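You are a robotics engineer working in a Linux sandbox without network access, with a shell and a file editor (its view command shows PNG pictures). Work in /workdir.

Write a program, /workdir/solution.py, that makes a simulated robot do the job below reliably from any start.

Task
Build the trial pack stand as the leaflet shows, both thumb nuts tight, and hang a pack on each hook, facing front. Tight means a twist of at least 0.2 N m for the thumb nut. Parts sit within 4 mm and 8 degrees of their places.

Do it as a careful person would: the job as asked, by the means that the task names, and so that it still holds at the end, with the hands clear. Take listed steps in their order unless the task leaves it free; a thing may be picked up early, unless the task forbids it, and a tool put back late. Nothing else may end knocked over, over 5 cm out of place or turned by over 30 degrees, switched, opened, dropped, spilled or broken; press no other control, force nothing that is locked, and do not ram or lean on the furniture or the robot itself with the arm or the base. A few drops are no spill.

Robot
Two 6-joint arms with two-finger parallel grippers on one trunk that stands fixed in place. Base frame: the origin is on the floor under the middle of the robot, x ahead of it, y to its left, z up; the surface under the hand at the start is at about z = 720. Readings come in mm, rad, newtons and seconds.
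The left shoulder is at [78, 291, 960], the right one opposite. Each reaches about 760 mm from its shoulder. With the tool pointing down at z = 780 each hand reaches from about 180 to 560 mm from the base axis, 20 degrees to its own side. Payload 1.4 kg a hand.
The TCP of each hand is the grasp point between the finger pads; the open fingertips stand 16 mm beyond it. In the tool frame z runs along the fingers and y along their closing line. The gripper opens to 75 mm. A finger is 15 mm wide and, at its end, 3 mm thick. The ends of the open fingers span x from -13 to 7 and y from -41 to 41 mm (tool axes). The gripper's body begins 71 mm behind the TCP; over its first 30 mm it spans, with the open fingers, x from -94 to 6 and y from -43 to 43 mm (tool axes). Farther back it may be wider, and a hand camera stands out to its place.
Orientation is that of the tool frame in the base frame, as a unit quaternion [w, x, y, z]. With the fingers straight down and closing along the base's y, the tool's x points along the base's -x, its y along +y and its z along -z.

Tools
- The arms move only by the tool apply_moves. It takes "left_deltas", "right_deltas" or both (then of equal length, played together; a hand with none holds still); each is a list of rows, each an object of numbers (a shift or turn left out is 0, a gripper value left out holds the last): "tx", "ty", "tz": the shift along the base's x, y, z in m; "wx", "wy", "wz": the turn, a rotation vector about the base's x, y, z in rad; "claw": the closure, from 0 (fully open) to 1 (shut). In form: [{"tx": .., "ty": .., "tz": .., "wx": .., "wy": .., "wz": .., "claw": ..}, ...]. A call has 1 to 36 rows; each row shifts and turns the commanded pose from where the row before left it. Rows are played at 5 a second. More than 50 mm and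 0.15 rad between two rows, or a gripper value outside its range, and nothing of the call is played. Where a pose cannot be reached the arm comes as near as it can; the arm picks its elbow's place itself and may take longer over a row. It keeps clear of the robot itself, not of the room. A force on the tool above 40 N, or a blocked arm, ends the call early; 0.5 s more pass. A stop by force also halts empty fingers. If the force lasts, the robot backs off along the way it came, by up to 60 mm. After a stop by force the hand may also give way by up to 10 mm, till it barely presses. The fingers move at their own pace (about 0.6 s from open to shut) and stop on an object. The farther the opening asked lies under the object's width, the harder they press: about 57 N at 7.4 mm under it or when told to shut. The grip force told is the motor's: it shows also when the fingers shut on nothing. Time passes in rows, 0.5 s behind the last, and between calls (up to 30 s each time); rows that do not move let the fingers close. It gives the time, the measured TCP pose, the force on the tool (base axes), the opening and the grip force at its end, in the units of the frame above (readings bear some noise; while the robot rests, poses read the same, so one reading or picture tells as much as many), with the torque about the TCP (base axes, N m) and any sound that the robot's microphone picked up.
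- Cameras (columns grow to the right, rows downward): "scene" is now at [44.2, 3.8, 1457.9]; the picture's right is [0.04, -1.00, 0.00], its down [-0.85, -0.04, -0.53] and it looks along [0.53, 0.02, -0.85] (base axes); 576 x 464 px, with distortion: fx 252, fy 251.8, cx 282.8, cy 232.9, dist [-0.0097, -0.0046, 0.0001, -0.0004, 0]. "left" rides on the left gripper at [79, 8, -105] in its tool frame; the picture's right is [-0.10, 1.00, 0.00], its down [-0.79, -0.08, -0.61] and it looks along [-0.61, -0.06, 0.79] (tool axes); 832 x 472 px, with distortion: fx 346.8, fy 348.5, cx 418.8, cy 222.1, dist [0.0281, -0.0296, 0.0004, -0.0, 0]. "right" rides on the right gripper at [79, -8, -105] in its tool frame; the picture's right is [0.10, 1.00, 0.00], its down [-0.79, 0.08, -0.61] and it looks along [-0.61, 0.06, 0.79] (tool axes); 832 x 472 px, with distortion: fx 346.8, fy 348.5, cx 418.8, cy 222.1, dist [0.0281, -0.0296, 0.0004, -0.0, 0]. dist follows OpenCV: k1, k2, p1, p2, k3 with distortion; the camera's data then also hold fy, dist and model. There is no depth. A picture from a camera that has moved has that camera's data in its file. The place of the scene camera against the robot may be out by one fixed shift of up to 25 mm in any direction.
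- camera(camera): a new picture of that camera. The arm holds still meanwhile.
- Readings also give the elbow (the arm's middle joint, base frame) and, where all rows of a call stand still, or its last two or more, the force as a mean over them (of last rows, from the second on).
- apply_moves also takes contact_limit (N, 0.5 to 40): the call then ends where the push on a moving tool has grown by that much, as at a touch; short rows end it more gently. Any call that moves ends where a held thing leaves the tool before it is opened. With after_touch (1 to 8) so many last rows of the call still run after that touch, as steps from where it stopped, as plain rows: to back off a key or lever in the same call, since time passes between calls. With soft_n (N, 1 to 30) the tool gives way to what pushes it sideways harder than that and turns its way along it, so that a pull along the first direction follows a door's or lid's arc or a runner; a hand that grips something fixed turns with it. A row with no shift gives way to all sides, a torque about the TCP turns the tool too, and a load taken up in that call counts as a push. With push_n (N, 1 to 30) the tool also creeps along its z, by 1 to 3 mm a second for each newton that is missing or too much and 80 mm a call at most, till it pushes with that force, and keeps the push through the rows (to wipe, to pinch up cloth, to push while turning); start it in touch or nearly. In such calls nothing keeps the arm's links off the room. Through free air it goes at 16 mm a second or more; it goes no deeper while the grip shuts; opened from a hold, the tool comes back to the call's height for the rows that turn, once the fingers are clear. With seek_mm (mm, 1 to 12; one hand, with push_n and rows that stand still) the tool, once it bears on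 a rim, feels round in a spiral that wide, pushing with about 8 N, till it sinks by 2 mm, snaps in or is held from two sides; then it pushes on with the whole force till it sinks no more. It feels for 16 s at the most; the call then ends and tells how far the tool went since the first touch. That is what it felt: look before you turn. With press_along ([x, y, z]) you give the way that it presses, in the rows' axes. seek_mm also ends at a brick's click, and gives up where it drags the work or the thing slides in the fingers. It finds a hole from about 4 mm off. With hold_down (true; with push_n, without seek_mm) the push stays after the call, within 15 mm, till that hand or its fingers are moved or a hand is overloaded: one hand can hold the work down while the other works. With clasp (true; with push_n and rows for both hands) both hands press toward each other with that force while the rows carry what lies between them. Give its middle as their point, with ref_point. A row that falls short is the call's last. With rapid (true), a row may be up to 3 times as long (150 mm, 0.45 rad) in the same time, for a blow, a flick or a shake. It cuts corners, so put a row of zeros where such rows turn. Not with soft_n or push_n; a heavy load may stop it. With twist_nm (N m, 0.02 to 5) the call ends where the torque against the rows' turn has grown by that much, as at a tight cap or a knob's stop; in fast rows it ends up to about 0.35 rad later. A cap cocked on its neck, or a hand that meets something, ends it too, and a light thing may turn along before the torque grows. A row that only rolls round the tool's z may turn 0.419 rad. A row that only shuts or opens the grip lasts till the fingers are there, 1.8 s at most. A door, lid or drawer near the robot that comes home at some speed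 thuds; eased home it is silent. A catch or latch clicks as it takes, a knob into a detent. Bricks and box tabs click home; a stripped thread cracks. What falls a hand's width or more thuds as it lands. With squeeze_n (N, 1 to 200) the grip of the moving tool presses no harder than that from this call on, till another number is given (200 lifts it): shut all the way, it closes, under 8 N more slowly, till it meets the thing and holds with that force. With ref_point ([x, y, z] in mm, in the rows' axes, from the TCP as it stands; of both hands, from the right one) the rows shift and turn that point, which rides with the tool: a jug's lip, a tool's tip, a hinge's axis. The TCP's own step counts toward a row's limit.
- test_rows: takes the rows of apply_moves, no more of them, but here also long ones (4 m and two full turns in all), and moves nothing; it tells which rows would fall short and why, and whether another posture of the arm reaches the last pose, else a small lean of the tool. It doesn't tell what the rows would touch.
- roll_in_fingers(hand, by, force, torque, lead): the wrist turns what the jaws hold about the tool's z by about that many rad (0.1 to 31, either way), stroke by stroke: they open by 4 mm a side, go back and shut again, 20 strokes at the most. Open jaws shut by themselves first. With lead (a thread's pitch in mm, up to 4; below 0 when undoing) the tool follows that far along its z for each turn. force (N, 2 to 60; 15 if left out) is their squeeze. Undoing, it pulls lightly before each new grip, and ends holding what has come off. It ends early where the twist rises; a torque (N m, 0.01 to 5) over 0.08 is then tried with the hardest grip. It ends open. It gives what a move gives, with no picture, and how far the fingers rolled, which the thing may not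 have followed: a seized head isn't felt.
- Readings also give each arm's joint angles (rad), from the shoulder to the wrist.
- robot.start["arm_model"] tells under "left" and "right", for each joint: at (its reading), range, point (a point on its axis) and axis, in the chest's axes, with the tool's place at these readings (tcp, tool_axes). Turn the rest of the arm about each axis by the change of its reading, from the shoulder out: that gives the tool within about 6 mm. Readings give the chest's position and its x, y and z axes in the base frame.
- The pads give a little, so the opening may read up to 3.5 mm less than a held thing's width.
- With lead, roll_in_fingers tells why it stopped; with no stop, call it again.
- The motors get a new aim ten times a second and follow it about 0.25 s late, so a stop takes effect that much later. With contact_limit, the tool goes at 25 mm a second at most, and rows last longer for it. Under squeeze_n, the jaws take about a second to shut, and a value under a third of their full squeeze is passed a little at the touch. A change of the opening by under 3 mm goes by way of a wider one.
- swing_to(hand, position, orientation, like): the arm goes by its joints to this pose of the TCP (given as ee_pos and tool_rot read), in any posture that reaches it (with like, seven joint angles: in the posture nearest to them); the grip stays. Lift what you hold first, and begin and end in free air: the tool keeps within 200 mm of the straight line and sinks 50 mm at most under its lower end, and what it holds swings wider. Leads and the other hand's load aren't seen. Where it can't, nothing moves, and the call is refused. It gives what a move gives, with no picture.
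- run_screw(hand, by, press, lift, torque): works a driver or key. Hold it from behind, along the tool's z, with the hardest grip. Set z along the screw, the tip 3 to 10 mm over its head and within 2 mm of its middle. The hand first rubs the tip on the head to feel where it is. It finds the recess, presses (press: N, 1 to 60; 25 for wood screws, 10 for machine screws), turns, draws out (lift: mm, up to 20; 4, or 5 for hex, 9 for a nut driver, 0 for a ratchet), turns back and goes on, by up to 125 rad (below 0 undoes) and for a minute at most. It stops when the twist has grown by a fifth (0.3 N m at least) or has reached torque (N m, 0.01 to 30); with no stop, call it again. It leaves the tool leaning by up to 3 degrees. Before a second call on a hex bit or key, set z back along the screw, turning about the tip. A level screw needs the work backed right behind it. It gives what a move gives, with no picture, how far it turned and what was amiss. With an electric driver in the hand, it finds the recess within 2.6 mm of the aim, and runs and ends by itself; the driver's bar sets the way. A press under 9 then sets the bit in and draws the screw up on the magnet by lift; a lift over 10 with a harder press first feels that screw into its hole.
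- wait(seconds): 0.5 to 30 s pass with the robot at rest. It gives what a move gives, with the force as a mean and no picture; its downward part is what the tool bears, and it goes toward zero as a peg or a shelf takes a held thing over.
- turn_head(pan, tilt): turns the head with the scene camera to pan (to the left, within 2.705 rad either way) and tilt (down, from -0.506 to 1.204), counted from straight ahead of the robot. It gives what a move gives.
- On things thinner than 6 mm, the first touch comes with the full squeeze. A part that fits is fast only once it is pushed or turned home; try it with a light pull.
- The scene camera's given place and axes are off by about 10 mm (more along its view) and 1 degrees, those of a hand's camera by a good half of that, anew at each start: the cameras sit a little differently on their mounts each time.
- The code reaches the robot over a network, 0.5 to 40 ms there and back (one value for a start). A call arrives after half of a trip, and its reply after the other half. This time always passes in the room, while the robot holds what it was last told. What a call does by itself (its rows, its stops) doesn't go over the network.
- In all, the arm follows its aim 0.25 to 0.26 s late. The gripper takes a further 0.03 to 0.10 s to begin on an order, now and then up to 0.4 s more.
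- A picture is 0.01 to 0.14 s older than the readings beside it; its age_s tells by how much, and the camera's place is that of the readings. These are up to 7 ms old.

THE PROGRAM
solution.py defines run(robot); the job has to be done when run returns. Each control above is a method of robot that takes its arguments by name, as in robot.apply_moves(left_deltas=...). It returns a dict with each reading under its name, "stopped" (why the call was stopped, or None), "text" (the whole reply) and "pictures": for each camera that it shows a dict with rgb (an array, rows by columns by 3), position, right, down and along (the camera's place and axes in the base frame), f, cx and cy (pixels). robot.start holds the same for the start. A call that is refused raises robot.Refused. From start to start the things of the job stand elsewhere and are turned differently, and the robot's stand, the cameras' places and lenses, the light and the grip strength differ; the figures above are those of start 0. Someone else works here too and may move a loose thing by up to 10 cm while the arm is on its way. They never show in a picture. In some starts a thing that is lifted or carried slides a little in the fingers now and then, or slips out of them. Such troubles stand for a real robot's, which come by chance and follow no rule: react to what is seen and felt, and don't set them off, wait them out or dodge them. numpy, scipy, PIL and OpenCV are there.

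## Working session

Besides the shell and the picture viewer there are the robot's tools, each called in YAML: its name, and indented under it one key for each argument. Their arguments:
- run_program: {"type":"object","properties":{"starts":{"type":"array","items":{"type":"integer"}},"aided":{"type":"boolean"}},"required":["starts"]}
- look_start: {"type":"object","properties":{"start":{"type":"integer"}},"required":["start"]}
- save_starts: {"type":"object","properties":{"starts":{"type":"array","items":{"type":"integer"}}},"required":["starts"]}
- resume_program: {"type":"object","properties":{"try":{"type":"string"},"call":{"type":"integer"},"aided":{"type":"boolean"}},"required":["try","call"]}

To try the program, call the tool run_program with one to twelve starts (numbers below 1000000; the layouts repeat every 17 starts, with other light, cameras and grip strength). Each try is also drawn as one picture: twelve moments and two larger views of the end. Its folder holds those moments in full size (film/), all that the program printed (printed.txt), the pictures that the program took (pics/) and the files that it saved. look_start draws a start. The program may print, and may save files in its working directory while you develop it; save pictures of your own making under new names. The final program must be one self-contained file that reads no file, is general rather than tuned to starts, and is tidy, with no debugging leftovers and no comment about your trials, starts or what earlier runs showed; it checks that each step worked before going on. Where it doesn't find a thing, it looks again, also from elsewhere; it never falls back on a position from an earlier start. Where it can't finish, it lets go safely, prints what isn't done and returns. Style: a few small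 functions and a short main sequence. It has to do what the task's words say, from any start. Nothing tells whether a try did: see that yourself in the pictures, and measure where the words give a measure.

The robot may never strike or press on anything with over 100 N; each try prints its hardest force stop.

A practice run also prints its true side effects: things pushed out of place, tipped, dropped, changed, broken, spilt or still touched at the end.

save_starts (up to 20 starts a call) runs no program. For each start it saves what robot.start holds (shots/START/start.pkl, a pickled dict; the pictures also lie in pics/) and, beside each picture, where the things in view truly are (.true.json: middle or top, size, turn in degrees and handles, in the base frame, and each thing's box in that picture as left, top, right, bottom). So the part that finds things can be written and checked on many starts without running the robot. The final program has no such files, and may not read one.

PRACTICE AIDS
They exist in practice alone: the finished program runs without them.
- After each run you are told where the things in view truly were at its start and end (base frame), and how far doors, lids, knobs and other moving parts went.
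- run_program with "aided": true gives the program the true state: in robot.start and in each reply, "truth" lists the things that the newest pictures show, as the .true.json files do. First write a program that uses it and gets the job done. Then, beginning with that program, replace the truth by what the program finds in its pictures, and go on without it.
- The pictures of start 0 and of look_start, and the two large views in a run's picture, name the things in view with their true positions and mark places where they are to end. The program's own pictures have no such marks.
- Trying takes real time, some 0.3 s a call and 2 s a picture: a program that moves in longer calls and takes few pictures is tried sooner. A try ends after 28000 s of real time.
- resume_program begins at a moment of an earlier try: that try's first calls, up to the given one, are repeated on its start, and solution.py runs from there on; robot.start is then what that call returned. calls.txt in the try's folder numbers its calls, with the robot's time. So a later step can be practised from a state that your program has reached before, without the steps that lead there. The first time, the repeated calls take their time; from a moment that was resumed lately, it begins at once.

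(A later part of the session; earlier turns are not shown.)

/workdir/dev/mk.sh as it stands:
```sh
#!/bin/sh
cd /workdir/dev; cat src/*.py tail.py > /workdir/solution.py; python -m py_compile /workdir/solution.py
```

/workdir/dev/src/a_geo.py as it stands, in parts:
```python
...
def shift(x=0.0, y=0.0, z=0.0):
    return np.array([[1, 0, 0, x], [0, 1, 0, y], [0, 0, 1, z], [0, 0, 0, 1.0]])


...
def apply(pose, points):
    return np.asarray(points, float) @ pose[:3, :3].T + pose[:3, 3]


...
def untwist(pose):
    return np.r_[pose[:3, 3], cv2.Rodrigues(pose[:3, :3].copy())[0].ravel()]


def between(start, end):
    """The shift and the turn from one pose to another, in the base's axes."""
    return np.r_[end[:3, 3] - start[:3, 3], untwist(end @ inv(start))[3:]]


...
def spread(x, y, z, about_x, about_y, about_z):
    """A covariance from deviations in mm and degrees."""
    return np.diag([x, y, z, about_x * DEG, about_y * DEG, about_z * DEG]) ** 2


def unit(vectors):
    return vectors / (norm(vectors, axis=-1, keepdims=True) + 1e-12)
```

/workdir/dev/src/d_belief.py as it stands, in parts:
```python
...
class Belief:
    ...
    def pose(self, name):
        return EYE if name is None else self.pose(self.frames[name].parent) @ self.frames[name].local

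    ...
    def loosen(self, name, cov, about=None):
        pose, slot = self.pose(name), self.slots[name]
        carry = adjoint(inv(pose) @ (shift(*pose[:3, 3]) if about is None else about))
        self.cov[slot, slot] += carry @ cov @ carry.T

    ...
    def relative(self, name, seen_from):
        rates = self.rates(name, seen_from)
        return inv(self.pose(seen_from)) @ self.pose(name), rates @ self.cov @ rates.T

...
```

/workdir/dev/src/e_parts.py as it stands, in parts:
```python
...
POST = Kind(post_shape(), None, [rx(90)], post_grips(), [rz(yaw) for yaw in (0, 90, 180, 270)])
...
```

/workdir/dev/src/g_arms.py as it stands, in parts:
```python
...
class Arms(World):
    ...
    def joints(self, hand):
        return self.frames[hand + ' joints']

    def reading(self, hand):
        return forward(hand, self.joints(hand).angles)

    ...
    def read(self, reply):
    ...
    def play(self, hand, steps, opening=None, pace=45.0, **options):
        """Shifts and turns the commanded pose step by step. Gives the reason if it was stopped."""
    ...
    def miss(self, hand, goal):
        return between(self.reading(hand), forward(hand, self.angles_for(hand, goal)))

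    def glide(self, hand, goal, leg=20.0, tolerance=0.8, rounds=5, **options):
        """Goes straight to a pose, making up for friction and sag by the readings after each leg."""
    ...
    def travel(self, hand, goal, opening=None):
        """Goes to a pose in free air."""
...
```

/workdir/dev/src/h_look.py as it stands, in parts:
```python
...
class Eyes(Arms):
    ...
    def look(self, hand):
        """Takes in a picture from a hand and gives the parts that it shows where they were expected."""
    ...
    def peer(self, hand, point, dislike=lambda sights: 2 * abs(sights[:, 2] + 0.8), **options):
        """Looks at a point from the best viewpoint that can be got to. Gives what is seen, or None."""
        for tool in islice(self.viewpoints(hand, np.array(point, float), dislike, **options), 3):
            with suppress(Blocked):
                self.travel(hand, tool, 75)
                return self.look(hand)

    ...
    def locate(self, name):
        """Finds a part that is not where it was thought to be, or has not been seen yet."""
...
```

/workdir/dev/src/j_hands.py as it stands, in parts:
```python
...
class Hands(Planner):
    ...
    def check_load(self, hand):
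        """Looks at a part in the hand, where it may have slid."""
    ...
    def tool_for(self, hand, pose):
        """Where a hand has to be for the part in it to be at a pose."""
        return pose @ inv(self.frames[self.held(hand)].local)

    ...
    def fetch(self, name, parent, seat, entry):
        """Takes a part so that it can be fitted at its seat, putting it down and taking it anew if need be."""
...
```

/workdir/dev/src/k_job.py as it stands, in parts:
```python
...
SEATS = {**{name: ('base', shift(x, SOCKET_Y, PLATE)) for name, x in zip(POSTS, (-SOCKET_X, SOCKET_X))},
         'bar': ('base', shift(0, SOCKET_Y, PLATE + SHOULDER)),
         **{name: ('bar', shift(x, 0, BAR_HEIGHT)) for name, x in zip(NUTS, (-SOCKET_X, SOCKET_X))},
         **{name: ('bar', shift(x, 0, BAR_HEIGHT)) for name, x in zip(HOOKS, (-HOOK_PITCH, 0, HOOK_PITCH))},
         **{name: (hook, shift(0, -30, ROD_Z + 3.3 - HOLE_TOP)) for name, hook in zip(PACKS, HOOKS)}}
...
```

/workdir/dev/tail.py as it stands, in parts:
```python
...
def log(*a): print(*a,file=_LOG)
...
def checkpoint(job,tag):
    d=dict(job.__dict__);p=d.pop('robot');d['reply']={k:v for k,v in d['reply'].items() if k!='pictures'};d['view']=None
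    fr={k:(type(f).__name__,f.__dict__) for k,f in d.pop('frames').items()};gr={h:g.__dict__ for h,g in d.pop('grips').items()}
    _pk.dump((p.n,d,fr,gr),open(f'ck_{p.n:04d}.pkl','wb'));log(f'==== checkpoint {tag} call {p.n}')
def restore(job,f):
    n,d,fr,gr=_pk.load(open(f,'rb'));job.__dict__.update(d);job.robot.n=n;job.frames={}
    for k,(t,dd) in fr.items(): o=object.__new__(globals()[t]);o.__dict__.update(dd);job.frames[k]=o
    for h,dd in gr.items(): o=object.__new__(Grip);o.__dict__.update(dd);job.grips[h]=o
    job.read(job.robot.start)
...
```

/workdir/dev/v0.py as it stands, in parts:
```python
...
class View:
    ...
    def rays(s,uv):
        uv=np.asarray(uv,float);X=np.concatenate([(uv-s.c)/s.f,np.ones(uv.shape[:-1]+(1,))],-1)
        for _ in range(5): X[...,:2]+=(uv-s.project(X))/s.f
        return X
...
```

resume_program:
  try: "010_start2"
  call: 25

```text
start 2: the program ran to its end; ended at 215 s after 126 calls; force stops 0; side effects: none; picture: runs/014_start2/film.png
truly, at the start (base frame, mm): stand base middle [598.0, 98.0, 739.0], turned -93.0 degrees; stand post middle [608.0, -122.0, 809.0], turned -75.0 degrees; stand post middle [629.0, -199.0, 809.0], turned -75.0 degrees; crossbar middle [412.0, 43.0, 731.0], turned -89.0 degrees; display hook middle [514.0, -135.0, 755.0], turned -75.0 degrees; vitamin d pack middle [614.0, 373.0, 767.0], turned -100.0 degrees; display hook middle [528.0, -185.0, 755.0], turned -75.0 degrees; probiotic pack middle [410.0, 213.0, 767.0], turned -5.0 degrees; display hook middle [542.0, -235.0, 755.0], turned -75.0 degrees; melatonin pack middle [477.0, 252.0, 767.0], turned 174.0 degrees; thumb nut middle [351.0, 219.0, 728.0], turned 6.0 degrees; thumb nut middle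 [351.0, 29.0, 728.0], turned 71.0 degrees; magnesium bottle middle [375.0, -425.0, 764.0], turned -80.0 degrees; biotin bottle middle [405.0, -340.0, 758.0], turned -105.0 degrees; turmeric bottle middle [465.0, -425.0, 763.0], turned -65.0 degrees; brown carton left bottom flap middle [395.0, -580.0, 728.0], turned to 0.0 degrees (shut 90.0, open 0.0)
truly, at the end (base frame, mm): stand base middle [412.0, 41.0, 739.0], turned -100.0 degrees; stand post middle [608.0, -122.0, 809.0], turned -75.0 degrees; stand post middle [629.0, -199.0, 809.0], turned -75.0 degrees; crossbar middle [358.0, 382.0, 731.0], turned 88.0 degrees; display hook middle [514.0, -135.0, 755.0], turned -75.0 degrees; display hook middle [528.0, -185.0, 755.0], turned -75.0 degrees; display hook middle [542.0, -235.0, 755.0], turned -75.0 degrees; thumb nut middle [351.0, 219.0, 728.0], turned 6.0 degrees; thumb nut middle [345.0, -193.0, 728.0], turned 164.0 degrees; magnesium bottle middle [375.0, -425.0, 764.0], turned -80.0 degrees; parts holder middle [561.0, -176.0, 742.0], turned -75.0 degrees; brown carton left bottom flap middle [395.0, -580.0, 728.0], turned to 0.0 degrees (shut 90.0, open 0.0); brown carton front bottom flap middle [391.0, -610.0, 722.0], turned to 0.0 degrees (shut 90.0, open 0.0); biotin bottle middle [405.0, -340.0, 758.0], turned -105.0 degrees; turmeric bottle middle [465.0, -425.0, 763.0], turned -65.0 degrees; leaflet middle [793.0, -31.0, 853.0], turned -86.0 degrees
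truly, parts that move: brown carton left bottom flap turns from 90 (shut) to 0 (open) degrees: 0 at the start, 0 to 0 on the way, 0 at the end; brown carton front bottom flap turns from 90 (shut) to 0 (open) degrees: 0 at the start, 0 to 0 on the way, 0 at the end
calls 151 time 127
```

```bash
cd /workdir/runs/014_start2; cut -c1-150 log.txt | sed -n '/let_go left grip(p30 w21/,$p' | head -30;  cut -c1-150 log.txt | sed -n '/grasp base/,$p' | grep -v glide | sed -n 14,36p
```

```text
124s #147 let_go left grip(p30 w21.2 b5)
    #148 apply l n2 [0. 0. 0. 0. 0. 0.] {'squeeze_n': 200} [453.8, 140.6, 762.3] F [3.3, -0.1, -3.8] w 41.0 1.2 
    #149 apply l n4 [-22.9   8.6  43.6   0.    0.    0. ]  [430.1, 144.1, 805.6] F [4.9, -1.8, -3.6] w 41.0 0.1 
125s #149 examine base
125s #149 travel left [371.7 104.  868.2] 
    #150 apply l n6 [-58.9 -49.8  74.2   2.4  -3.2 -38.8]  [370.6, 93.6, 881.5] F [0.1, -0.3, -2.2] w 74.9 0.0 
   #151 left camera holh:80 basb:77 lefp:54 firh:66
==== checkpoint base call 151
  base         on table      [409.7  38.5 738.6] -100.6 tilt 0.3 True
  holder       on table      [ 557.8 -179.7  741.9] -74.8 tilt 0.2 True
  bar          on table      [353.7 382.1 731.7] 88.8 tilt 0.1 True
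  first nut    on table      [347.4 218.2 727.7] 5.6 tilt 0.0 True
  second nut   on table      [ 343.4 -194.6  728. ] 110.8 tilt 0.0 True
  orange pack  on table      [612.  370.4 766.5] -99.5 tilt 0.1 True
  green pack   on table      [509.1 470.7 767. ] 17.8 tilt 0.0 True
  blue pack    on table      [535.2 324.1 766.7] -110.0 tilt 0.1 True
  left post    on holder     [ 604.1 -123.7  808.4] -76.6 tilt 1.9 True
  right post   on holder     [ 626.3 -202.2  808.5] -74.9 tilt 0.2 True
  first hook   on holder     [ 511.7 -138.4  754.5] -74.8 tilt 0.7 True
  second hook  on holder     [ 525.1 -188.5  754.9] -74.9 tilt 0.6 True
  third hook   on holder     [ 539.4 -238.8  754.6] -74.9 tilt 0.8 True
   -> 0.69
    #129 apply l n2 [0. 0. 0. 0. 0. 0.] {'squeeze_n': 200} [632.4, 218.4, 757.9] F [0.0, -0.4, -0.2] w 21.4 56.9 
    #130 apply l n2 [-13.7  -6.2   0.8   0.    0.   -0.7]  [626.2, 215.9, 758.9] F [5.6, 3.1, 0.5] w 21.4 57.0 
   #131 left camera basb:58 orap:92
    #132 apply l n2 [-22.2  -8.4  -0.4  -0.1   1.5  -2.6]  [609.3, 213.7, 759.1] F [14.3, 4.3, 1.0] w 21.4 56.6 
   #133 left camera basb:58 orap:73
    #134 apply l n2 [-19.9 -11.6   0.2   0.    1.4  -6. ]  [592.9, 208.3, 759.3] F [15.0, 2.2, -3.9] w 22.6 56.8 
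   #135 left camera basb:66 orap:70 blup:89
    #136 apply l n2 [ -7.8 -10.3   1.2  -0.9   0.6  -7.6]  [586.7, 196.6, 759.8] F [7.4, 3.7, -3.3] w 23.4 56.3 
   #137 left camera holh:9 basb:68 orap:92 blup:-
    #138 apply l n1 [-8.2 -1.   1.9 -0.6  0.2 -2.4]  [576.3, 195.2, 760.1] F [13.6, 1.1, -5.7] w 24.2 57.3 
   #139 left camera basb:71 holh:87 orap:96 lefp:- blup:-
    #140 apply l n1 [-5.  -1.6  0.8 -0.  -0.9 -3.1]  [568.0, 191.2, 760.5] F [13.8, -1.2, -6.2] w 24.6 56.7 
   #141 left camera basb:71 holh:77 lefp:77 rigp:63 blup:-
    #142 apply l n4 [-34.9 -13.7   0.9  -0.5  -0.6   0.4]  [530.3, 177.9, 760.4] F [11.5, 1.0, -4.3] w 24.2 57.5 
   #143 left camera holh:77 basb:74 lefp:78 rigp:67 firh:73 blup:80 sech:91 orap:-
    #144 apply l n4 [-33.8 -16.7   1.   -0.1  -0.5   1.4]  [495.4, 159.7, 761.5] F [10.3, 0.9, -10.9] w 23.4 56.8 
   #145 left camera holh:68 basb:72 rigp:70 lefp:69 firh:63 sech:61 blup:87
    #146 apply l n4 [-36.2 -15.3  -0.   -0.6  -0.2   1.7]  [457.4, 146.2, 760.8] F [9.7, -0.5, -12.6] w 22.6 56.3 
   #147 left camera holh:75 basb:72 lefp:65 firh:71 sech:64 blup:77
124s #147 let_go left grip(p30 w21.2 b5)
    #148 apply l n2 [0. 0. 0. 0. 0. 0.] {'squeeze_n': 200} [453.8, 140.6, 762.3] F [3.3, -0.1, -3.8] w 41.0 1.2 
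    #149 apply l n4 [-22.9   8.6  43.6   0.    0.    0. ]  [430.1, 144.1, 805.6] F [4.9, -1.8, -3.6] w 41.0 0.1 
```

```bash
cd /workdir/runs/014_start2; tail -n 2 calls.txt | cut -c1-150; cd /workdir/dev; cat > script.py <<'E'
restore(job,'/workdir/runs/014_start2/ck_0151.pkl')
name='left post';parent,seat=SEATS[name]
hand=job.fetch(name,parent,seat,shift(0,0,42))
goal=lambda z:job.tool_for(hand,job.pose(parent)@seat@shift(0,0,z))
job.travel(hand,goal(60));job.check_load(hand)
job.glide(hand,goal(38));job.look(hand);job.glide(hand,goal(38));job.look(hand)
checkpoint(job,'above')
rel=lambda:untwist(inv(job.pose(parent)@seat)@job.pose(name))*[1,1,1,57.3,57.3,57.3]
log('rel',rel(),'sd',np.sqrt(np.diag(job.relative(name,parent)[1]))*[1,1,1,57.3,57.3,57.3])
log('truth',[t for t in robot.truth['things'] if t['name'] in('stand post','stand base')] if robot.truth else '')
p0=job.reading(hand)
for ax in range(3):
    for sg in (1,-1,-1,1):
        out=[]
        for i in range(4):
            job.play(hand,[np.eye(6)[ax]*0.6*sg*(1 if ax<2 else 1)]);out.append(between(p0,job.reading(hand))[:3])
        log('FINE',ax,sg,*out,job.reply[hand+'_ft_force'])
E
./mk.sh
```

```text
150 214.7 s apply_moves
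151 214.7 s camera
```

resume_program:
  try: "014_start2"
  call: 151
  aided: true

```text
start 2: the program ran to its end; ended at 249 s after 31 calls; force stops 0; side effects: hooks post is still touched; picture: runs/015_start2/film.png
truly, at the start (base frame, mm): stand base middle [598.0, 98.0, 739.0], turned -93.0 degrees; stand post middle [608.0, -122.0, 809.0], turned -75.0 degrees; stand post middle [629.0, -199.0, 809.0], turned -75.0 degrees; crossbar middle [412.0, 43.0, 731.0], turned -89.0 degrees; display hook middle [514.0, -135.0, 755.0], turned -75.0 degrees; vitamin d pack middle [614.0, 373.0, 767.0], turned -100.0 degrees; display hook middle [528.0, -185.0, 755.0], turned -75.0 degrees; probiotic pack middle [410.0, 213.0, 767.0], turned -5.0 degrees; display hook middle [542.0, -235.0, 755.0], turned -75.0 degrees; melatonin pack middle [477.0, 252.0, 767.0], turned 174.0 degrees; thumb nut middle [351.0, 219.0, 728.0], turned 6.0 degrees; thumb nut middle [351.0, 29.0, 728.0], turned 71.0 degrees; magnesium bottle middle [375.0, -425.0, 764.0], turned -80.0 degrees; biotin bottle middle [405.0, -340.0, 758.0], turned -105.0 degrees; turmeric bottle middle [465.0, -425.0, 763.0], turned -65.0 degrees; brown carton left bottom flap middle [395.0, -580.0, 728.0], turned to 0.0 degrees (shut 90.0, open 0.0)
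truly, at the end (base frame, mm): stand base middle [438.0, 34.0, 739.0], turned -87.0 degrees; stand post middle [465.0, 156.0, 841.0], turned -10.0 degrees; stand post middle [629.0, -199.0, 809.0], turned -75.0 degrees; crossbar middle [357.0, 377.0, 731.0], turned 88.0 degrees; display hook middle [514.0, -135.0, 755.0], turned -75.0 degrees; vitamin d pack middle [614.0, 373.0, 767.0], turned -100.0 degrees; display hook middle [528.0, -185.0, 755.0], turned -75.0 degrees; probiotic pack middle [512.0, 469.0, 767.0], turned 18.0 degrees; display hook middle [542.0, -235.0, 755.0], turned -75.0 degrees; melatonin pack middle [541.0, 329.0, 767.0], turned -112.0 degrees; thumb nut middle [351.0, 219.0, 728.0], turned 6.0 degrees; thumb nut middle [346.0, -193.0, 728.0], turned 163.0 degrees; parts holder middle [560.0, -176.0, 742.0], turned -75.0 degrees; leaflet middle [793.0, -31.0, 853.0], turned -86.0 degrees
truly, parts that move: brown carton left bottom flap turns from 90 (shut) to 0 (open) degrees: 0 at the start, 0 to 0 on the way, 0 at the end; brown carton front bottom flap turns from 90 (shut) to 0 (open) degrees: 0 at the start, 0 to 0 on the way, 0 at the end
FAILED TypeError('list indices must be integers or slices, not str')
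calls 182 time 102
```

```bash
cd /workdir/runs/015_start2; cut -c1-170 log.txt | grep -v '^  File\|^    [a-z]\|~~' | head -70; sed -n '148,154p' calls.txt
```

```text
74s #151 fetch left post base [-122.   30.    5.] [ 0.  0. 42.]
74s #151 plan left post  [ 0.2  0.2 42. ]
74s #151 grasp left post right grip(p50 w14 b0)
74s #151 travel left [ 135.2  506.7 1000. ]
    #152 apply l n28 [-243.   430.   122.8   -3.    23.1  129.1]  [125.8, 523.4, 1004.5] F [0.9, 0.0, -2.6] w 74.9 0.1 
77s #152 travel right [ 554.1 -133.7  876.3] 
    #153 apply r n28 [ 427.3  371.7 -121.4  -20.3  -36.    84.2]  [556.6, -130.6, 884.4] F [0.9, 0.3, 2.3] w 33.5 0.0 
   #154 right camera rigp:65 lefp:82
81s #154 glide right [ 585.  -129.8  852.2]
    #155 apply r n1 [10.7  1.6 -9.4  0.4  0.2 -0. ]  [566.0, -129.5, 872.3] F [-6.5, -2.7, 0.1] w 33.5 0.0 
    #156 apply r n1 [11.9  2.1 -6.7  0.7 -0.   0. ]  [578.4, -127.0, 865.5] F [-5.5, -2.4, 0.9] w 33.5 0.1 
    #157 apply r n1 [10.2  1.1 -9.3  0.5  0.1  0. ]  [587.9, -126.3, 856.6] F [-7.1, -1.7, 1.0] w 33.5 0.0 
   -> 0.96
   #158 right camera rigp:64 lefp:80
83s #158 glide right [ 605.5 -124.8  835. ]
    #159 apply r n1 [10.8  3.1 -8.6  0.2  0.   0.1]  [600.7, -122.4, 849.5] F [1.8, 0.7, 1.8] w 33.5 0.2 
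    #160 apply r n1 [  8.8   2.2 -10.1  -0.2   0.3   0. ]  [609.3, -119.9, 837.3] F [-7.1, -2.7, 2.5] w 33.5 0.1 
    #161 apply r n1 [ 0.1 -0.3  1.5 -0.  -0.   0. ]  [610.2, -119.8, 838.5] F [-3.2, -1.4, 0.1] w 33.5 0.0 
    #162 apply r n1 [-0.5 -0.3  0.6 -0.1  0.   0. ]  [609.1, -120.3, 837.8] F [5.6, 2.3, -1.7] w 33.5 0.1 
    #163 apply r n1 [ 0.2  0.   1.1 -0.  -0.   0. ]  [609.1, -120.4, 837.9] F [1.6, 1.2, -1.8] w 33.5 0.1 
    #164 apply r n1 [ 0.2  0.1  1.1 -0.  -0.   0. ]  [609.2, -120.4, 838.0] F [2.3, 0.8, -2.7] w 33.5 0.1 
    #165 apply r n1 [ 0.2  0.1  1.  -0.  -0.   0. ]  [609.2, -120.5, 839.4] F [0.4, 0.2, -3.2] w 33.5 0.1 
   -> 0.43
    #166 apply r n2 [0. 0. 0. 0. 0. 0.] {'squeeze_n': 200} [610.3, -119.9, 840.5] F [0.3, 1.6, -0.4] w 13.3 57.2 
86s #166 glide right [ 606.4 -124.4  881.1]
    #167 apply r n1 [-0.2 -0.1 15.   0.   0.   0. ]  [609.9, -120.9, 853.1] F [-0.1, 0.3, -3.7] w 13.3 57.5 
    #168 apply r n1 [-0.   0.9 17.3  0.1 -0.1  0.1]  [607.2, -119.8, 870.0] F [1.6, 0.3, -5.3] w 13.3 57.1 
    #169 apply r n1 [ 2.5 -0.3 15.4  0.2 -0.6 -0.1]  [610.2, -120.9, 886.2] F [-4.1, -1.1, -3.4] w 13.3 56.6 
   -> 1.21
88s #169 check_load right
   #170 right camera rigp:57 lefp:73
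89s #170 travel right [462.5 154.6 893.1]
    #171 apply r n17 [-143.3  282.6   10.8   -0.5    2.1   66.3]  [467.0, 160.8, 899.5] F [1.1, 2.2, 1.9] w 13.3 56.6 
92s #171 check_load right
   #172 right camera barb:62 orap:81 blup:77 lefp:80
94s #172 glide right [462.3 154.3 871.4]
    #173 apply r n1 [  0.8   0.9 -11.    0.9  -0.4   0.1]  [468.2, 161.7, 886.8] F [-0.3, 0.5, 1.2] w 13.3 56.8 
    #174 apply r n1 [ 0.3  0.8 -9.5  0.9 -0.3  0. ]  [468.7, 162.5, 879.8] F [0.8, -0.1, 2.5] w 13.3 56.6 
    #175 apply r n1 [-0.2 -0.1 -1.8  0.   0.1 -0.1]  [468.7, 162.6, 877.9] F [1.0, 1.4, 1.4] w 13.3 57.3 
    #176 apply r n1 [-0.2 -0.2 -0.5  0.  -0.  -0.1]  [468.2, 162.2, 876.3] F [1.7, 0.9, 0.6] w 13.3 56.9 
    #177 apply r n1 [ 0.1  0.1  0.6 -0.   0.1 -0.1]  [468.4, 162.6, 876.3] F [-6.7, -5.3, -0.4] w 13.3 57.1 
    #178 apply r n1 [-0.  -0.2  0.5  0.   0.  -0.1]  [469.4, 163.1, 877.3] F [5.1, 5.1, 0.4] w 13.3 57.5 
    #179 apply r n1 [-0.7 -0.6 -0.2 -0.1 -0.   0. ]  [467.5, 161.9, 873.5] F [-0.5, -0.5, -1.8] w 13.3 57.5 
   -> 3.7
   #180 right camera barb:57 blup:63 orap:85 lefp:81
99s #180 glide right [462.3 154.  871.4]
    #181 apply r n1 [ 0.4  0.3  4.1  0.7 -0.4  0.1]  [468.4, 162.1, 877.5] F [8.0, 7.1, -1.8] w 13.3 56.6 
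   -> 0.72
   #182 right camera barb:57 blup:64 orap:82 lefp:81
==== checkpoint above call 182
rel [ 0.8  1.  37.9  0.2 -0.4 -0.1] sd [2.7 1.7 1.2 0.4 1.7 0.9]
Traceback (most recent call last):
TypeError: list indices must be integers or slices, not str

  base         on table      [409.9  38.5 738.6] -100.5 tilt 0.3 True
  holder       on table      [ 558.1 -179.4  741.7] -74.8 tilt 0.2 True
  bar          on table      [353.2 381.8 731.6] 88.8 tilt 0.1 True
  first nut    on table      [346.9 217.9 727.7] 5.6 tilt 0.0 True
  second nut   on table      [ 342.7 -194.8  728. ] 110.8 tilt 0.0 True
  orange pack  on table      [612.6 372.7 766.6] -100.2 tilt 0.2 True
  green pack   on table      [508.8 470.5 767. ] 17.8 tilt 0.0 True
  blue pack    on table      [537.8 325.1 766.7] -111.1 tilt 0.1 True
  left post    on right      [462.7 152.9 842.4] -100.6 tilt 0.6 True
  right post   on holder     [ 626.8 -201.9  808.2] -75.1 tilt 0.2 True
  first hook   on holder     [ 512.1 -138.   754.4] -74.8 tilt 0.7 True
  second hook  on holder     [ 525.5 -188.1  754.8] -74.8 tilt 0.7 True
  third hook   on holder     [ 539.7 -238.4  754.5] -74.9 tilt 0.7 True
148 211.3 s apply_moves
149 212.6 s apply_moves
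150 214.4 s apply_moves
151 214.4 s camera
152 220.7 s apply_moves
153 227.1 s apply_moves
154 227.1 s camera
```

View /workdir/runs/015_start2/film.png

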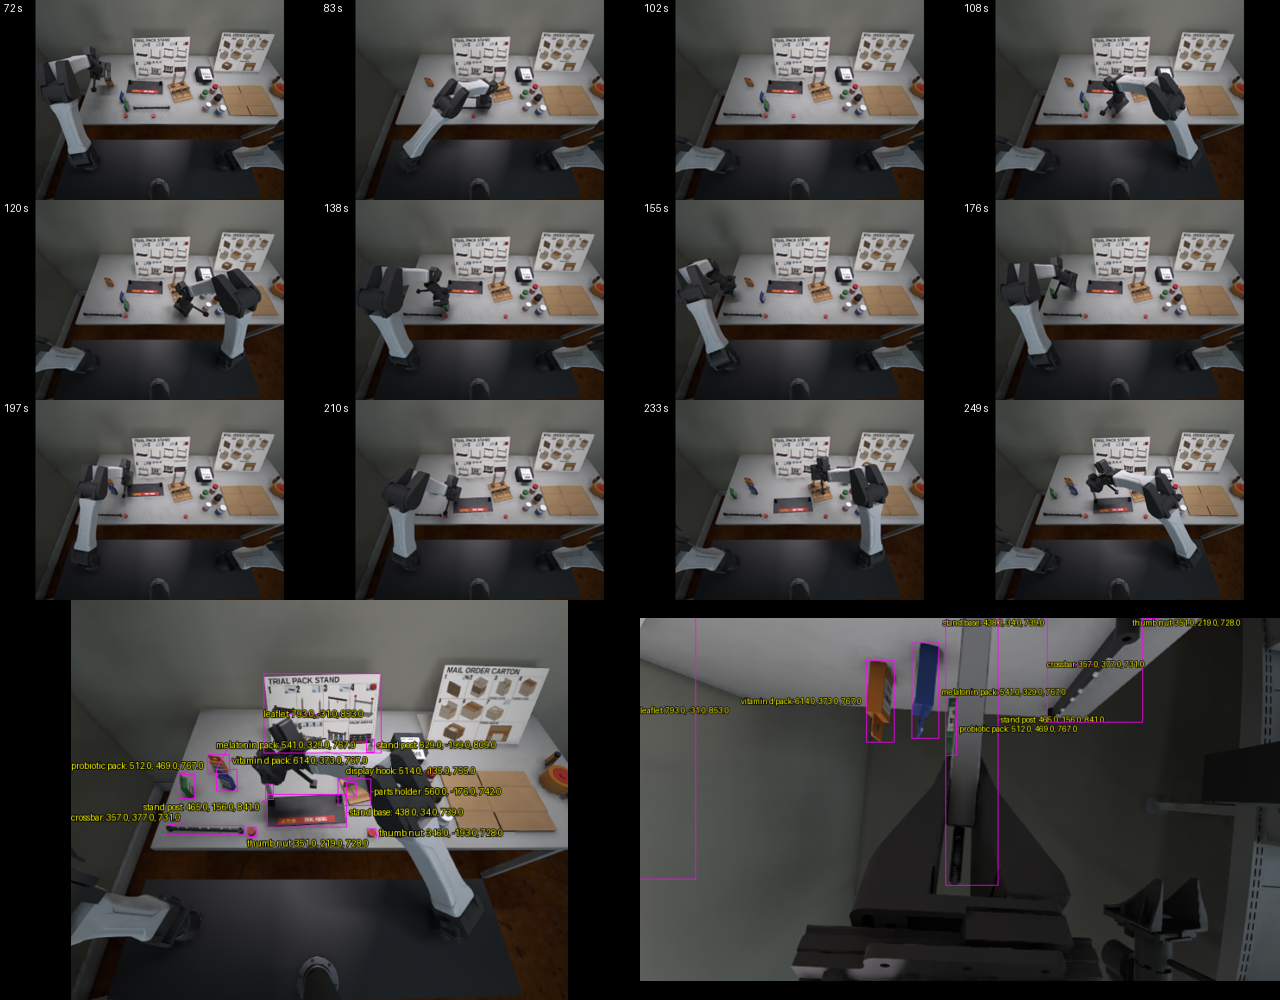

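```bash
cd /workdir/dev; cat > script.py <<'E'
restore(job,'/workdir/runs/014_start2/ck_0151.pkl')
job.locate('base')
name='left post';parent,seat=SEATS[name]
for g in POST.grips: g.fits=g.pitch<=30
hand=job.fetch(name,parent,seat,shift(0,0,42))
goal=lambda z:job.tool_for(hand,job.pose(parent)@seat@shift(0,0,z))
job.travel(hand,goal(60));job.check_load(hand)
job.glide(hand,goal(45));job.look(hand)
checkpoint(job,'above')
rel=lambda:untwist(inv(job.pose(parent)@seat)@job.pose(name))*[1,1,1,57.3,57.3,57.3]
log('rel',rel(),'sd',np.sqrt(np.diag(job.relative(name,parent)[1]))*[1,1,1,57.3,57.3,57.3])
log('truth',[t for t in robot.truth if t['name'] in('stand post','stand base')] if robot.truth else '')
p0=job.reading(hand);c=np.zeros(3);a0=job.joints(hand).angles
def show(tag): log('FINE',tag,c,between(p0,job.reading(hand))[:3],np.array(job.reply[hand+'_ft_force']),(job.joints(hand).angles-a0)*1000)
for i in range(3): job.read(robot.wait(seconds=0.5));show('wait')
for i in range(3): job.play(hand,np.zeros((1,6)));show('zero')
for ax in range(3):
    for sg in (1,-1,-1,1):
        for i in range(3):
            d=np.eye(6)[ax]*0.7*sg;c=c+d[:3]
            job.play(hand,[d]);show('move')
        job.read(robot.wait(seconds=1));show('wait')
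E
./mk.sh
```

```text
(no output)
```

resume_program:
  try: "014_start2"
  call: 151
  aided: true

```text
start 2: the program ran to its end; ended at 219 s after 4 calls; force stops 0; side effects: none; picture: runs/016_start2/film.png
truly, at the start (base frame, mm): stand base middle [598.0, 98.0, 739.0], turned -93.0 degrees; stand post middle [608.0, -122.0, 809.0], turned -75.0 degrees; stand post middle [629.0, -199.0, 809.0], turned -75.0 degrees; crossbar middle [412.0, 43.0, 731.0], turned -89.0 degrees; display hook middle [514.0, -135.0, 755.0], turned -75.0 degrees; vitamin d pack middle [614.0, 373.0, 767.0], turned -100.0 degrees; display hook middle [528.0, -185.0, 755.0], turned -75.0 degrees; probiotic pack middle [410.0, 213.0, 767.0], turned -5.0 degrees; display hook middle [542.0, -235.0, 755.0], turned -75.0 degrees; melatonin pack middle [477.0, 252.0, 767.0], turned 174.0 degrees; thumb nut middle [351.0, 219.0, 728.0], turned 6.0 degrees; thumb nut middle [351.0, 29.0, 728.0], turned 71.0 degrees; magnesium bottle middle [375.0, -425.0, 764.0], turned -80.0 degrees; biotin bottle middle [405.0, -340.0, 758.0], turned -105.0 degrees; turmeric bottle middle [465.0, -425.0, 763.0], turned -65.0 degrees; brown carton left bottom flap middle [395.0, -580.0, 728.0], turned to 0.0 degrees (shut 90.0, open 0.0)
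truly, at the end (base frame, mm): stand base middle [438.0, 34.0, 739.0], turned -87.0 degrees; stand post middle [608.0, -122.0, 809.0], turned -75.0 degrees; stand post middle [629.0, -199.0, 809.0], turned -75.0 degrees; crossbar middle [357.0, 377.0, 731.0], turned 88.0 degrees; display hook middle [514.0, -135.0, 755.0], turned -75.0 degrees; display hook middle [528.0, -185.0, 755.0], turned -75.0 degrees; probiotic pack middle [512.0, 469.0, 767.0], turned 18.0 degrees; display hook middle [542.0, -235.0, 755.0], turned -75.0 degrees; melatonin pack middle [541.0, 329.0, 767.0], turned -112.0 degrees; thumb nut middle [351.0, 219.0, 728.0], turned 6.0 degrees; thumb nut middle [346.0, -193.0, 728.0], turned 163.0 degrees; parts holder middle [561.0, -176.0, 742.0], turned -75.0 degrees; magnesium bottle middle [375.0, -425.0, 764.0], turned -80.0 degrees; brown carton left bottom flap middle [395.0, -580.0, 728.0], turned to 0.0 degrees (shut 90.0, open 0.0); brown carton front bottom flap middle [391.0, -610.0, 722.0], turned to 0.0 degrees (shut 90.0, open 0.0); biotin bottle middle [405.0, -340.0, 758.0], turned -105.0 degrees
truly, parts that move: brown carton left bottom flap turns from 90 (shut) to 0 (open) degrees: 0 at the start, 0 to 0 on the way, 0 at the end; brown carton front bottom flap turns from 90 (shut) to 0 (open) degrees: 0 at the start, 0 to 0 on the way, 0 at the end
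FAILED Setback('there is no way to take the left post to its place')
calls 155 time 7
```

```bash
cd /workdir/dev; sed -i '/g.fits=/d' script.py; ./mk.sh
```

```text
(no output)
```

resume_program:
  try: "014_start2"
  call: 151
  aided: true

```text
start 2: the program ran to its end; ended at 296 s after 77 calls; force stops 0; side effects: hooks post is still touched; picture: runs/017_start2/film.png
truly, at the start (base frame, mm): stand base middle [598.0, 98.0, 739.0], turned -93.0 degrees; stand post middle [608.0, -122.0, 809.0], turned -75.0 degrees; stand post middle [629.0, -199.0, 809.0], turned -75.0 degrees; crossbar middle [412.0, 43.0, 731.0], turned -89.0 degrees; display hook middle [514.0, -135.0, 755.0], turned -75.0 degrees; vitamin d pack middle [614.0, 373.0, 767.0], turned -100.0 degrees; display hook middle [528.0, -185.0, 755.0], turned -75.0 degrees; probiotic pack middle [410.0, 213.0, 767.0], turned -5.0 degrees; display hook middle [542.0, -235.0, 755.0], turned -75.0 degrees; melatonin pack middle [477.0, 252.0, 767.0], turned 174.0 degrees; thumb nut middle [351.0, 219.0, 728.0], turned 6.0 degrees; thumb nut middle [351.0, 29.0, 728.0], turned 71.0 degrees; magnesium bottle middle [375.0, -425.0, 764.0], turned -80.0 degrees; biotin bottle middle [405.0, -340.0, 758.0], turned -105.0 degrees; turmeric bottle middle [465.0, -425.0, 763.0], turned -65.0 degrees; brown carton left bottom flap middle [395.0, -580.0, 728.0], turned to 0.0 degrees (shut 90.0, open 0.0)
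truly, at the end (base frame, mm): stand base middle [438.0, 34.0, 739.0], turned -87.0 degrees; stand post middle [464.0, 158.0, 846.0], turned 3.0 degrees; stand post middle [629.0, -199.0, 809.0], turned -75.0 degrees; crossbar middle [357.0, 377.0, 731.0], turned 88.0 degrees; display hook middle [514.0, -135.0, 755.0], turned -75.0 degrees; vitamin d pack middle [614.0, 373.0, 767.0], turned -100.0 degrees; display hook middle [528.0, -185.0, 755.0], turned -75.0 degrees; probiotic pack middle [512.0, 469.0, 767.0], turned 18.0 degrees; display hook middle [542.0, -235.0, 755.0], turned -75.0 degrees; melatonin pack middle [541.0, 329.0, 767.0], turned -112.0 degrees; thumb nut middle [351.0, 219.0, 728.0], turned 6.0 degrees; thumb nut middle [346.0, -193.0, 728.0], turned 163.0 degrees; parts holder middle [560.0, -176.0, 742.0], turned -75.0 degrees; leaflet middle [793.0, -31.0, 853.0], turned -86.0 degrees
truly, parts that move: brown carton left bottom flap turns from 90 (shut) to 0 (open) degrees: 0 at the start, 0 to 0 on the way, 0 at the end; brown carton front bottom flap turns from 90 (shut) to 0 (open) degrees: 0 at the start, 0 to 0 on the way, 0 at the end
calls 228 time 62
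```

```bash
cd /workdir/runs/017_start2; grep -h 'FINE\|^rel\|^truth\|checkp' log.txt | cut -c1-900 | sed 's/  */ /g'
```

```text
==== checkpoint above call 174
rel [ 0.9 0. 45.7 -0.1 -0.4 -0. ] sd [3.3 1.9 1.4 0.4 1.9 0.9]
truth [{'name': 'stand base', 'centre': [438.0, 34.0, 739.0], 'size': [280.0, 120.0, 38.0], 'yaw': -87.0, 'tilt': 0, 'foot_top_z': [720.0, 758.0]}, {'name': 'stand post', 'centre': [462.0, 159.0, 849.0], 'size': [14.0, 14.0, 158.0], 'yaw': 2.0, 'tilt': 0, 'foot_top_z': [769.0, 928.0]}, {'name': 'stand post', 'centre': [629.0, -199.0, 809.0], 'size': [14.0, 14.0, 158.0], 'yaw': -75.0, 'tilt': 0, 'foot_top_z': [730.0, 888.0]}]
FINE wait [0. 0. 0.] [0.1 0. 0.1] [-7.3 -5.7 -0.2] [-0.1 0.5 -1.3 0.9 -0.1 -0.1]
FINE wait [0. 0. 0.] [0.1 0.1 0.1] [-6. -4.7 -0.5] [ 0. -1.6 3.6 -4. 0. 0. ]
FINE wait [0. 0. 0.] [0.2 0.1 0.1] [-6.7 -5. -0.8] [-0.1 -1.1 2.6 -3.4 -0.1 -0.1]
FINE zero [0. 0. 0.] [0.2 0.1 0.1] [-5.2 -4.8 -0.8] [-0.1 -1.1 2.6 -3.4 -0.1 -0.1]
FINE zero [0. 0. 0.] [0.2 0.1 0.1] [-5.6 -3.6 -0.5] [-0.1 -1.1 2.6 -3.4 -0.1 -0.1]
FINE zero [0. 0. 0.] [0.3 0.1 0.1] [-6. -3.7 -0.2] [-0.2 -0.6 1.6 -2.9 -0.1 -0.2]
FINE move [0.7 0. 0. ] [ 1.2 -0.5 0. ] [-2.5 -1.3 0.3] [-2. 0.7 -0.5 -1.6 -0.6 -1.9]
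FINE move [1.4 0. 0. ] [ 2.3 -0.2 0.5] [-7.4 -5.4 -1.2] [-2.7 2.2 -3.9 -3.5 0.2 -0.7]
FINE move [2.1 0. 0. ] [ 3.6 -0.3 -0.2] [-8.6 -6. -1.1] [-4.6 6.5 -8.4 -4.4 -1.7 -2.6]
FINE wait [2.1 0. 0. ] [ 3.7 -0.3 -0.2] [-7.4 -4.7 -1.2] [-4.7 7.1 -9.4 -3.8 -1.8 -2.7]
FINE move [1.4 0. 0. ] [ 3.7 -0.3 -0.2] [-6.5 -5.5 -1. ] [-4.7 7.1 -9.4 -3.8 -1.8 -2.7]
FINE move [0.7 0. 0. ] [3. 0.3 0.1] [-10.7 -8.5 -1.8] [-3.3 4.7 -5.2 -7.3 -2.2 -3.3]
FINE move [-0. 0. 0.] [ 2.1 -0.7 -2.1] [5.8 3.8 0.4] [-3.6 5.6 -1.5 -4.8 -2.3 -3.5]
FINE wait [-0. 0. 0.] [ 2. -0.7 -2.3] [2.1 2.1 0.5] [-3.4 5.2 0.1 -6.1 -2.3 -3.4]
FINE move [-0.7 0. 0. ] [ 0.2 -1.1 -5. ] [ 8.9 6.5 -1.2] [ -1.8 3.1 12.3 -11.1 -1.2 -1.8]
FINE move [-1.4 0. 0. ] [ 0.2 -1.1 -5.1] [6.8 4.5 0. ] [ -1.8 3.2 12.6 -11.5 -1.2 -1.8]
FINE move [-2.1 0. 0. ] [-1. -1.5 -4.3] [11.4 8.5 -1.3] [ -1.1 -3.6 22.1 -13.5 -2.1 -3.1]
FINE wait [-2.1 0. 0. ] [-1.1 -1.5 -4.6] [ 7.9 5.7 -1.5] [ -1. -1.5 18.4 -10. -2. -3. ]
FINE move [-1.4 0. 0. ] [-1.1 -1.5 -4.6] [ 6.2 4.6 -1.6] [ -1. -1.5 18.4 -10. -2. -3. ]
FINE move [-0.7 0. 0. ] [ 0.5 -0.6 -2.1] [-4. -3. -2.] [ -1.7 -2. 13.5 -13.1 -2.4 -3.7]
FINE move [-0. 0. 0.] [ 1.5 -0.3 -0.6] [-6.9 -5.7 -1.2] [-2.3 -0.3 5.3 -9.4 -1.5 -2.3]
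FINE wait [-0. 0. 0.] [ 1.5 -0.3 -0.6] [-7. -5.1 -1.4] [ -2.3 -2.8 10.9 -14.6 -1.5 -2.3]
FINE move [-0. 0.7 0. ] [ 1.6 -0.2 -0.6] [-5.5 -5.4 -0.6] [ -2.3 -1.8 9.2 -13.7 -1.5 -2.3]
FINE move [-0. 1.4 0. ] [ 2.5 1.5 -0.2] [-6.4 -6.2 -1. ] [-1.3 7.4 -8.8 -7.5 -2.2 -3.3]
FINE move [-0. 2.1 0. ] [ 2.1 2. -0.2] [ 4.3 2.7 -0.2] [ -0.2 9.4 -13.1 -4.2 -2.2 -3.2]
FINE wait [-0. 2.1 0. ] [ 1.7 1.4 -0.9] [2.2 1.8 0.5] [ -0.6 8.9 -10.7 -2.9 -2.4 -3.5]
FINE move [-0. 1.4 0. ] [ 2.1 1. -1.1] [ 0.1 -0.1 0.1] [-1.5 8.7 -9.5 -3.9 -2.3 -3.5]
FINE move [-0. 0.7 0. ] [ 0.8 -0.7 -4.4] [ 9.1 7.1 -1. ] [-2.2 9. -1.5 -1.8 -2.8 -4.2]
FINE move [-0. -0. 0.] [ 0.7 -0.8 -4.6] [ 6.8 5.3 -1.8] [-2.2 8.2 0.9 -3.3 -2.8 -4.2]
FINE wait [-0. -0. 0.] [ 0.7 -0.8 -4.5] [ 5.8 5. -1.2] [-2.2 8.1 0.6 -3. -2.8 -4.2]
FINE move [-0. -0.7 0. ] [ 1.5 -1.7 -4. ] [ 7.2 6. -1.1] [-3.8 4.9 4.9 -5.5 -1.3 -3.9]
FINE move [-0. -1.4 0. ] [ 0.5 -3. -5.2] [ 7.8 6.2 -1. ] [ -4.4 -3.6 25.3 -16.1 -1.6 -4.4]
FINE move [-0. -2.1 0. ] [ 0.5 -3. -5.2] [ 7.5 5.9 -1. ] [ -4.4 -3.6 25.3 -16.1 -1.6 -4.4]
FINE wait [-0. -2.1 0. ] [ 0.5 -3.5 -5.4] [ 7.2 7.1 -0.7] [ -5.1 -3. 24.2 -13.1 -2.1 -5.1]
FINE move [-0. -1.4 0. ] [ 0.4 -3.3 -5.5] [ 1.3 1.3 -1.8] [ -4.7 -2.7 23.9 -13.4 -1.8 -4.7]
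FINE move [-0. -0.7 0. ] [ 0.7 -1.7 -3.5] [-4.5 -2.8 -2.2] [ -3.1 -0.5 14. -10.4 -2.1 -5.1]
FINE move [-0. -0. 0.] [ 2.2 -0.4 -0.3] [-5.5 -5.3 -1.8] [ -3.2 -0.2 4.7 -10.5 -2.1 -5.2]
FINE wait [-0. -0. 0.] [ 2.3 -0.4 -0.2] [-6. -4. -0.8] [-3.3 0.3 3.4 -9.6 -2.2 -5.3]
FINE move [-0. -0. 0.7] [ 2.3 -0.4 -0.2] [-4.6 -3.7 -1.3] [-3.3 0.3 3.4 -9.6 -2.2 -5.3]
FINE move [-0. -0. 1.4] [ 2.2 -0.3 0.5] [-6.6 -5. -0.9] [-3. 3.6 -7.1 0.4 -2. -5. ]
FINE move [-0. -0. 2.1] [2.5 0.4 2.2] [-10.4 -8.6 -2.5] [-2.4 2.4 -9.5 -0.2 -1.6 -4.5]
FINE wait [-0. -0. 2.1] [2.8 0.4 2.6] [-7.2 -4.6 -1.6] [ -2.8 3.8 -13.8 2.9 -1.9 -4.8]
FINE move [-0. -0. 1.4] [2.2 0. 1.6] [0.5 0.4 0.1] [-2.6 1.9 -7.2 0. -1.8 -4.6]
FINE move [-0. -0. 0.7] [ 1.1 -0.8 -0.5] [5.9 4.5 0.8] [-2.4 -1.2 5.3 -5.4 -1.6 -4.4]
FINE move [-0. -0. -0.] [ 0.7 -1.2 -2. ] [3. 4. 1.1] [-2.4 -0.5 8.5 -6.3 -1.6 -4.4]
FINE wait [-0. -0. -0.] [ 0.6 -1.2 -2.1] [3.5 1.5 1. ] [-2.3 -0.9 9.8 -7.2 -1.6 -4.3]
FINE move [-0. -0. -0.7] [ 1. -1.6 -2.3] [ 0.6 0.1 -0.7] [-3.6 0. 8.9 -6.6 -3.4 -5.6]
FINE move [-0. -0. -1.4] [ 1. -1.6 -2.3] [ 0.3 -0.9 -1.1] [-3.6 0. 8.9 -6.6 -3.4 -5.6]
FINE move [-0. -0. -2.1] [ 1.5 -1.6 -3.3] [1.8 1.7 0.9] [-4.2 1.9 9.8 -9.9 -3.8 -6.2]
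FINE wait [-0. -0. -2.1] [ 1.5 -1.7 -3.5] [ 1.5 -0.1 0.2] [ -4.1 0.1 14.1 -13.7 -2.5 -4.2]
FINE move [-0. -0. -1.4] [ 1.5 -1.7 -3.5] [1. 1. 0.5] [ -4.1 0.1 14.1 -13.7 -2.5 -4.2]
FINE move [-0. -0. -0.7] [ 1.6 -1. -2.5] [-4.1 -3.9 -0.6] [-3.3 5.3 -0.5 -2.6 -2.2 -5.2]
FINE move [-0. -0. -0.] [ 1.6 -1. -2.5] [-4. -3.7 -0.3] [ -3.5 0.7 10.2 -12.6 -3.3 -5.5]
FINE wait [-0. -0. -0.] [ 1.6 -1. -2.4] [-3.6 -3. -1. ] [-3.5 3.1 4.3 -7.1 -3.3 -5.5]
```

```bash
cd /workdir/dev; cat > script.py <<'E'
restore(job,'/workdir/runs/017_start2/ck_0174.pkl')
name='left post';parent,seat=SEATS[name];hand='right';w='left'
goal=lambda z:job.tool_for(hand,job.pose(parent)@seat@shift(0,0,z))
rel=lambda:untwist(inv(job.pose(parent)@seat)@job.pose(name))*[1,1,1,57.3,57.3,57.3]
def show(tag): log('REL',tag,rel(),'sd',np.sqrt(np.diag(job.relative(name,parent)[1]))*[1,1,1,57.3,57.3,57.3],job.reply[hand+'_ft_force'])
job.check_load(hand)
point=apply(job.pose(parent)@seat,(0,0,50));sights=[]
for i in range(2):
    job.peer(w,point,lambda rays:3*abs(rays[:,2]+.5)+sum(6*abs(rays@s) for s in sights),backs=(70,110,150),skip=[name,parent])
    sights.append(unit((point-job.pose(w+' camera')[:3,3])*[1,1,0]));show('peer')
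checkpoint(job,'watched')
for z in (43,40,37.5,35,33,31.5,30,28,26,23):
    job.play(hand,[job.miss(hand,goal(z))]);show(f'{z} pre')
    if z<34:
        job.loosen(name,spread(.3,.3,.3,.2,.2,.1),job.pose(hand));job.look(w);show(f'{z} seen')
E
./mk.sh
```

```text
(no output)
```

resume_program:
  try: "017_start2"
  call: 174

```text
start 2: the program ran to its end; ended at 268 s after 21 calls; force stops 0; side effects: hooks post is still touched; picture: runs/018_start2/film.png
truly, at the start (base frame, mm): stand base middle [598.0, 98.0, 739.0], turned -93.0 degrees; stand post middle [608.0, -122.0, 809.0], turned -75.0 degrees; stand post middle [629.0, -199.0, 809.0], turned -75.0 degrees; crossbar middle [412.0, 43.0, 731.0], turned -89.0 degrees; display hook middle [514.0, -135.0, 755.0], turned -75.0 degrees; vitamin d pack middle [614.0, 373.0, 767.0], turned -100.0 degrees; display hook middle [528.0, -185.0, 755.0], turned -75.0 degrees; probiotic pack middle [410.0, 213.0, 767.0], turned -5.0 degrees; display hook middle [542.0, -235.0, 755.0], turned -75.0 degrees; melatonin pack middle [477.0, 252.0, 767.0], turned 174.0 degrees; thumb nut middle [351.0, 219.0, 728.0], turned 6.0 degrees; thumb nut middle [351.0, 29.0, 728.0], turned 71.0 degrees; magnesium bottle middle [375.0, -425.0, 764.0], turned -80.0 degrees; biotin bottle middle [405.0, -340.0, 758.0], turned -105.0 degrees; turmeric bottle middle [465.0, -425.0, 763.0], turned -65.0 degrees; brown carton left bottom flap middle [395.0, -580.0, 728.0], turned to 0.0 degrees (shut 90.0, open 0.0)
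truly, at the end (base frame, mm): stand base middle [438.0, 34.0, 739.0], turned -87.0 degrees; stand post middle [460.0, 157.0, 818.0], turned 3.0 degrees; stand post middle [629.0, -199.0, 809.0], turned -75.0 degrees; crossbar middle [357.0, 377.0, 731.0], turned 88.0 degrees; display hook middle [514.0, -135.0, 755.0], turned -75.0 degrees; vitamin d pack middle [614.0, 373.0, 767.0], turned -100.0 degrees; display hook middle [528.0, -185.0, 755.0], turned -75.0 degrees; probiotic pack middle [512.0, 469.0, 767.0], turned 18.0 degrees; melatonin pack middle [541.0, 329.0, 767.0], turned -112.0 degrees; thumb nut middle [351.0, 219.0, 728.0], turned 6.0 degrees; thumb nut middle [346.0, -193.0, 728.0], turned 163.0 degrees; parts holder middle [560.0, -176.0, 742.0], turned -75.0 degrees; leaflet middle [793.0, -31.0, 853.0], turned -86.0 degrees
truly, parts that move: brown carton left bottom flap turns from 90 (shut) to 0 (open) degrees: 0 at the start, 0 to 0 on the way, 0 at the end; brown carton front bottom flap turns from 90 (shut) to 0 (open) degrees: 0 at the start, 0 to 0 on the way, 0 at the end
calls 195 time 54
```

```bash
cd /workdir/runs/018_start2; grep -h 'REL\|camera\|checkp\|!!\|travel' log.txt | cut -c1-200 | sed 's/  */ /g'
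```

```text
 #175 right camera barb:69 blup:69 orap:84 lefp:76 firn:97
20s #175 travel left [432. 258.7 880.9] 
 #177 left camera basb:72 lefp:58
REL peer [ 2.2 1. 42.8 -0.3 -0. -0.2] sd [2.8 1. 0.9 0.3 1.8 0.8] [6.3, 4.7, -0.2]
27s #177 travel left [347. 91.3 849.8] 
 #179 left camera blup:74 barb:46 basb:76 lefp:66 holh:85
REL peer [-0.4 0.2 42.4 -0.3 0.6 -0.2] sd [0.7 0.8 0.8 0.3 0.5 0.8] [2.8, 2.1, -0.9]
==== checkpoint watched call 179
REL 43 pre [-1.5 0.9 45. -0. 0.4 0.3] sd [0.8 0.8 0.8 0.3 0.5 0.8] [7.5, 6.3, -0.5]
REL 40 pre [-0.4 -2.1 39.2 -0.4 0.2 0.2] sd [0.8 0.9 0.9 0.3 0.5 0.8] [6.7, 6.9, -1.6]
REL 37.5 pre [-0.5 -1.3 39.6 -0.3 0.1 0.3] sd [0.8 0.9 0.9 0.3 0.5 0.8] [-9.2, -7.3, -1.2]
REL 35 pre [-0.1 -0.9 34.5 -0.2 -0.2 0.1] sd [0.9 0.9 0.9 0.3 0.5 0.8] [2.9, 1.8, 0.5]
REL 33 pre [ 0.6 -0.3 31.8 -0.2 -0.2 -0. ] sd [0.9 0.9 0.9 0.3 0.5 0.8] [-8.2, -6.1, -0.7]
 #185 left camera blup:74 barb:45 basb:79 lefp:72 holh:82
REL 33 seen [ 0.1 -0.5 31.6 -0.2 -0.2 -0.2] sd [0.6 0.9 0.8 0.3 0.4 0.7] [-8.2, -6.1, -0.7]
REL 31.5 pre [ 0.6 0. 30.7 -0.1 -0.2 -0.2] sd [0.7 1. 0.8 0.3 0.4 0.7] [1.0, 0.9, -2.4]
 #187 left camera blup:75 barb:42 basb:79 lefp:76 holh:85
REL 31.5 seen [ 0.2 -0.1 30.4 -0.1 -0.2 -0.3] sd [0.6 1. 0.6 0.3 0.3 0.7] [1.0, 0.9, -2.4]
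REL 30 pre [-0.1 -0.1 27. -0.1 0.1 -0.3] sd [0.7 1. 0.6 0.4 0.4 0.7] [6.0, 6.6, -1.8]
 #189 left camera blup:75 barb:43 basb:78 lefp:76 holh:85
REL 30 seen [-0.1 -0. 26.9 -0. 0. -0.4] sd [0.6 1.1 0.7 0.4 0.3 0.6] [6.0, 6.6, -1.8]
REL 28 pre [-0. -0. 29. 0. -0. -0.1] sd [0.7 1.1 0.7 0.4 0.3 0.6] [3.6, 4.9, -0.9]
 #191 left camera blup:76 barb:43 basb:78 lefp:75 holh:86
REL 28 seen [-0.1 0.1 28.9 0.1 -0.1 -0.1] sd [0.6 1.1 0.8 0.4 0.3 0.6] [3.6, 4.9, -0.9]
REL 26 pre [ 0.1 0. 28. 0. -0. 0.1] sd [0.6 1.2 0.8 0.4 0.3 0.6] [-6.9, -3.3, -1.0]
 #193 left camera blup:76 barb:43 basb:79 lefp:78 holh:86
REL 26 seen [-0. 0.2 27.9 0. -0. 0.1] sd [0.7 1.2 0.8 0.4 0.3 0.6] [-6.9, -3.3, -1.0]
REL 23 pre [-0. 0.1 24.3 0.2 0.1 0. ] sd [0.7 1.2 0.9 0.4 0.3 0.6] [1.6, 1.8, 0.9]
 #195 left camera blup:76 barb:45 basb:79 lefp:79 holh:86
REL 23 seen [-0.1 0.2 24.3 0.2 0.1 0. ] sd [0.7 1.3 0.9 0.4 0.3 0.6] [1.6, 1.8, 0.9]
```

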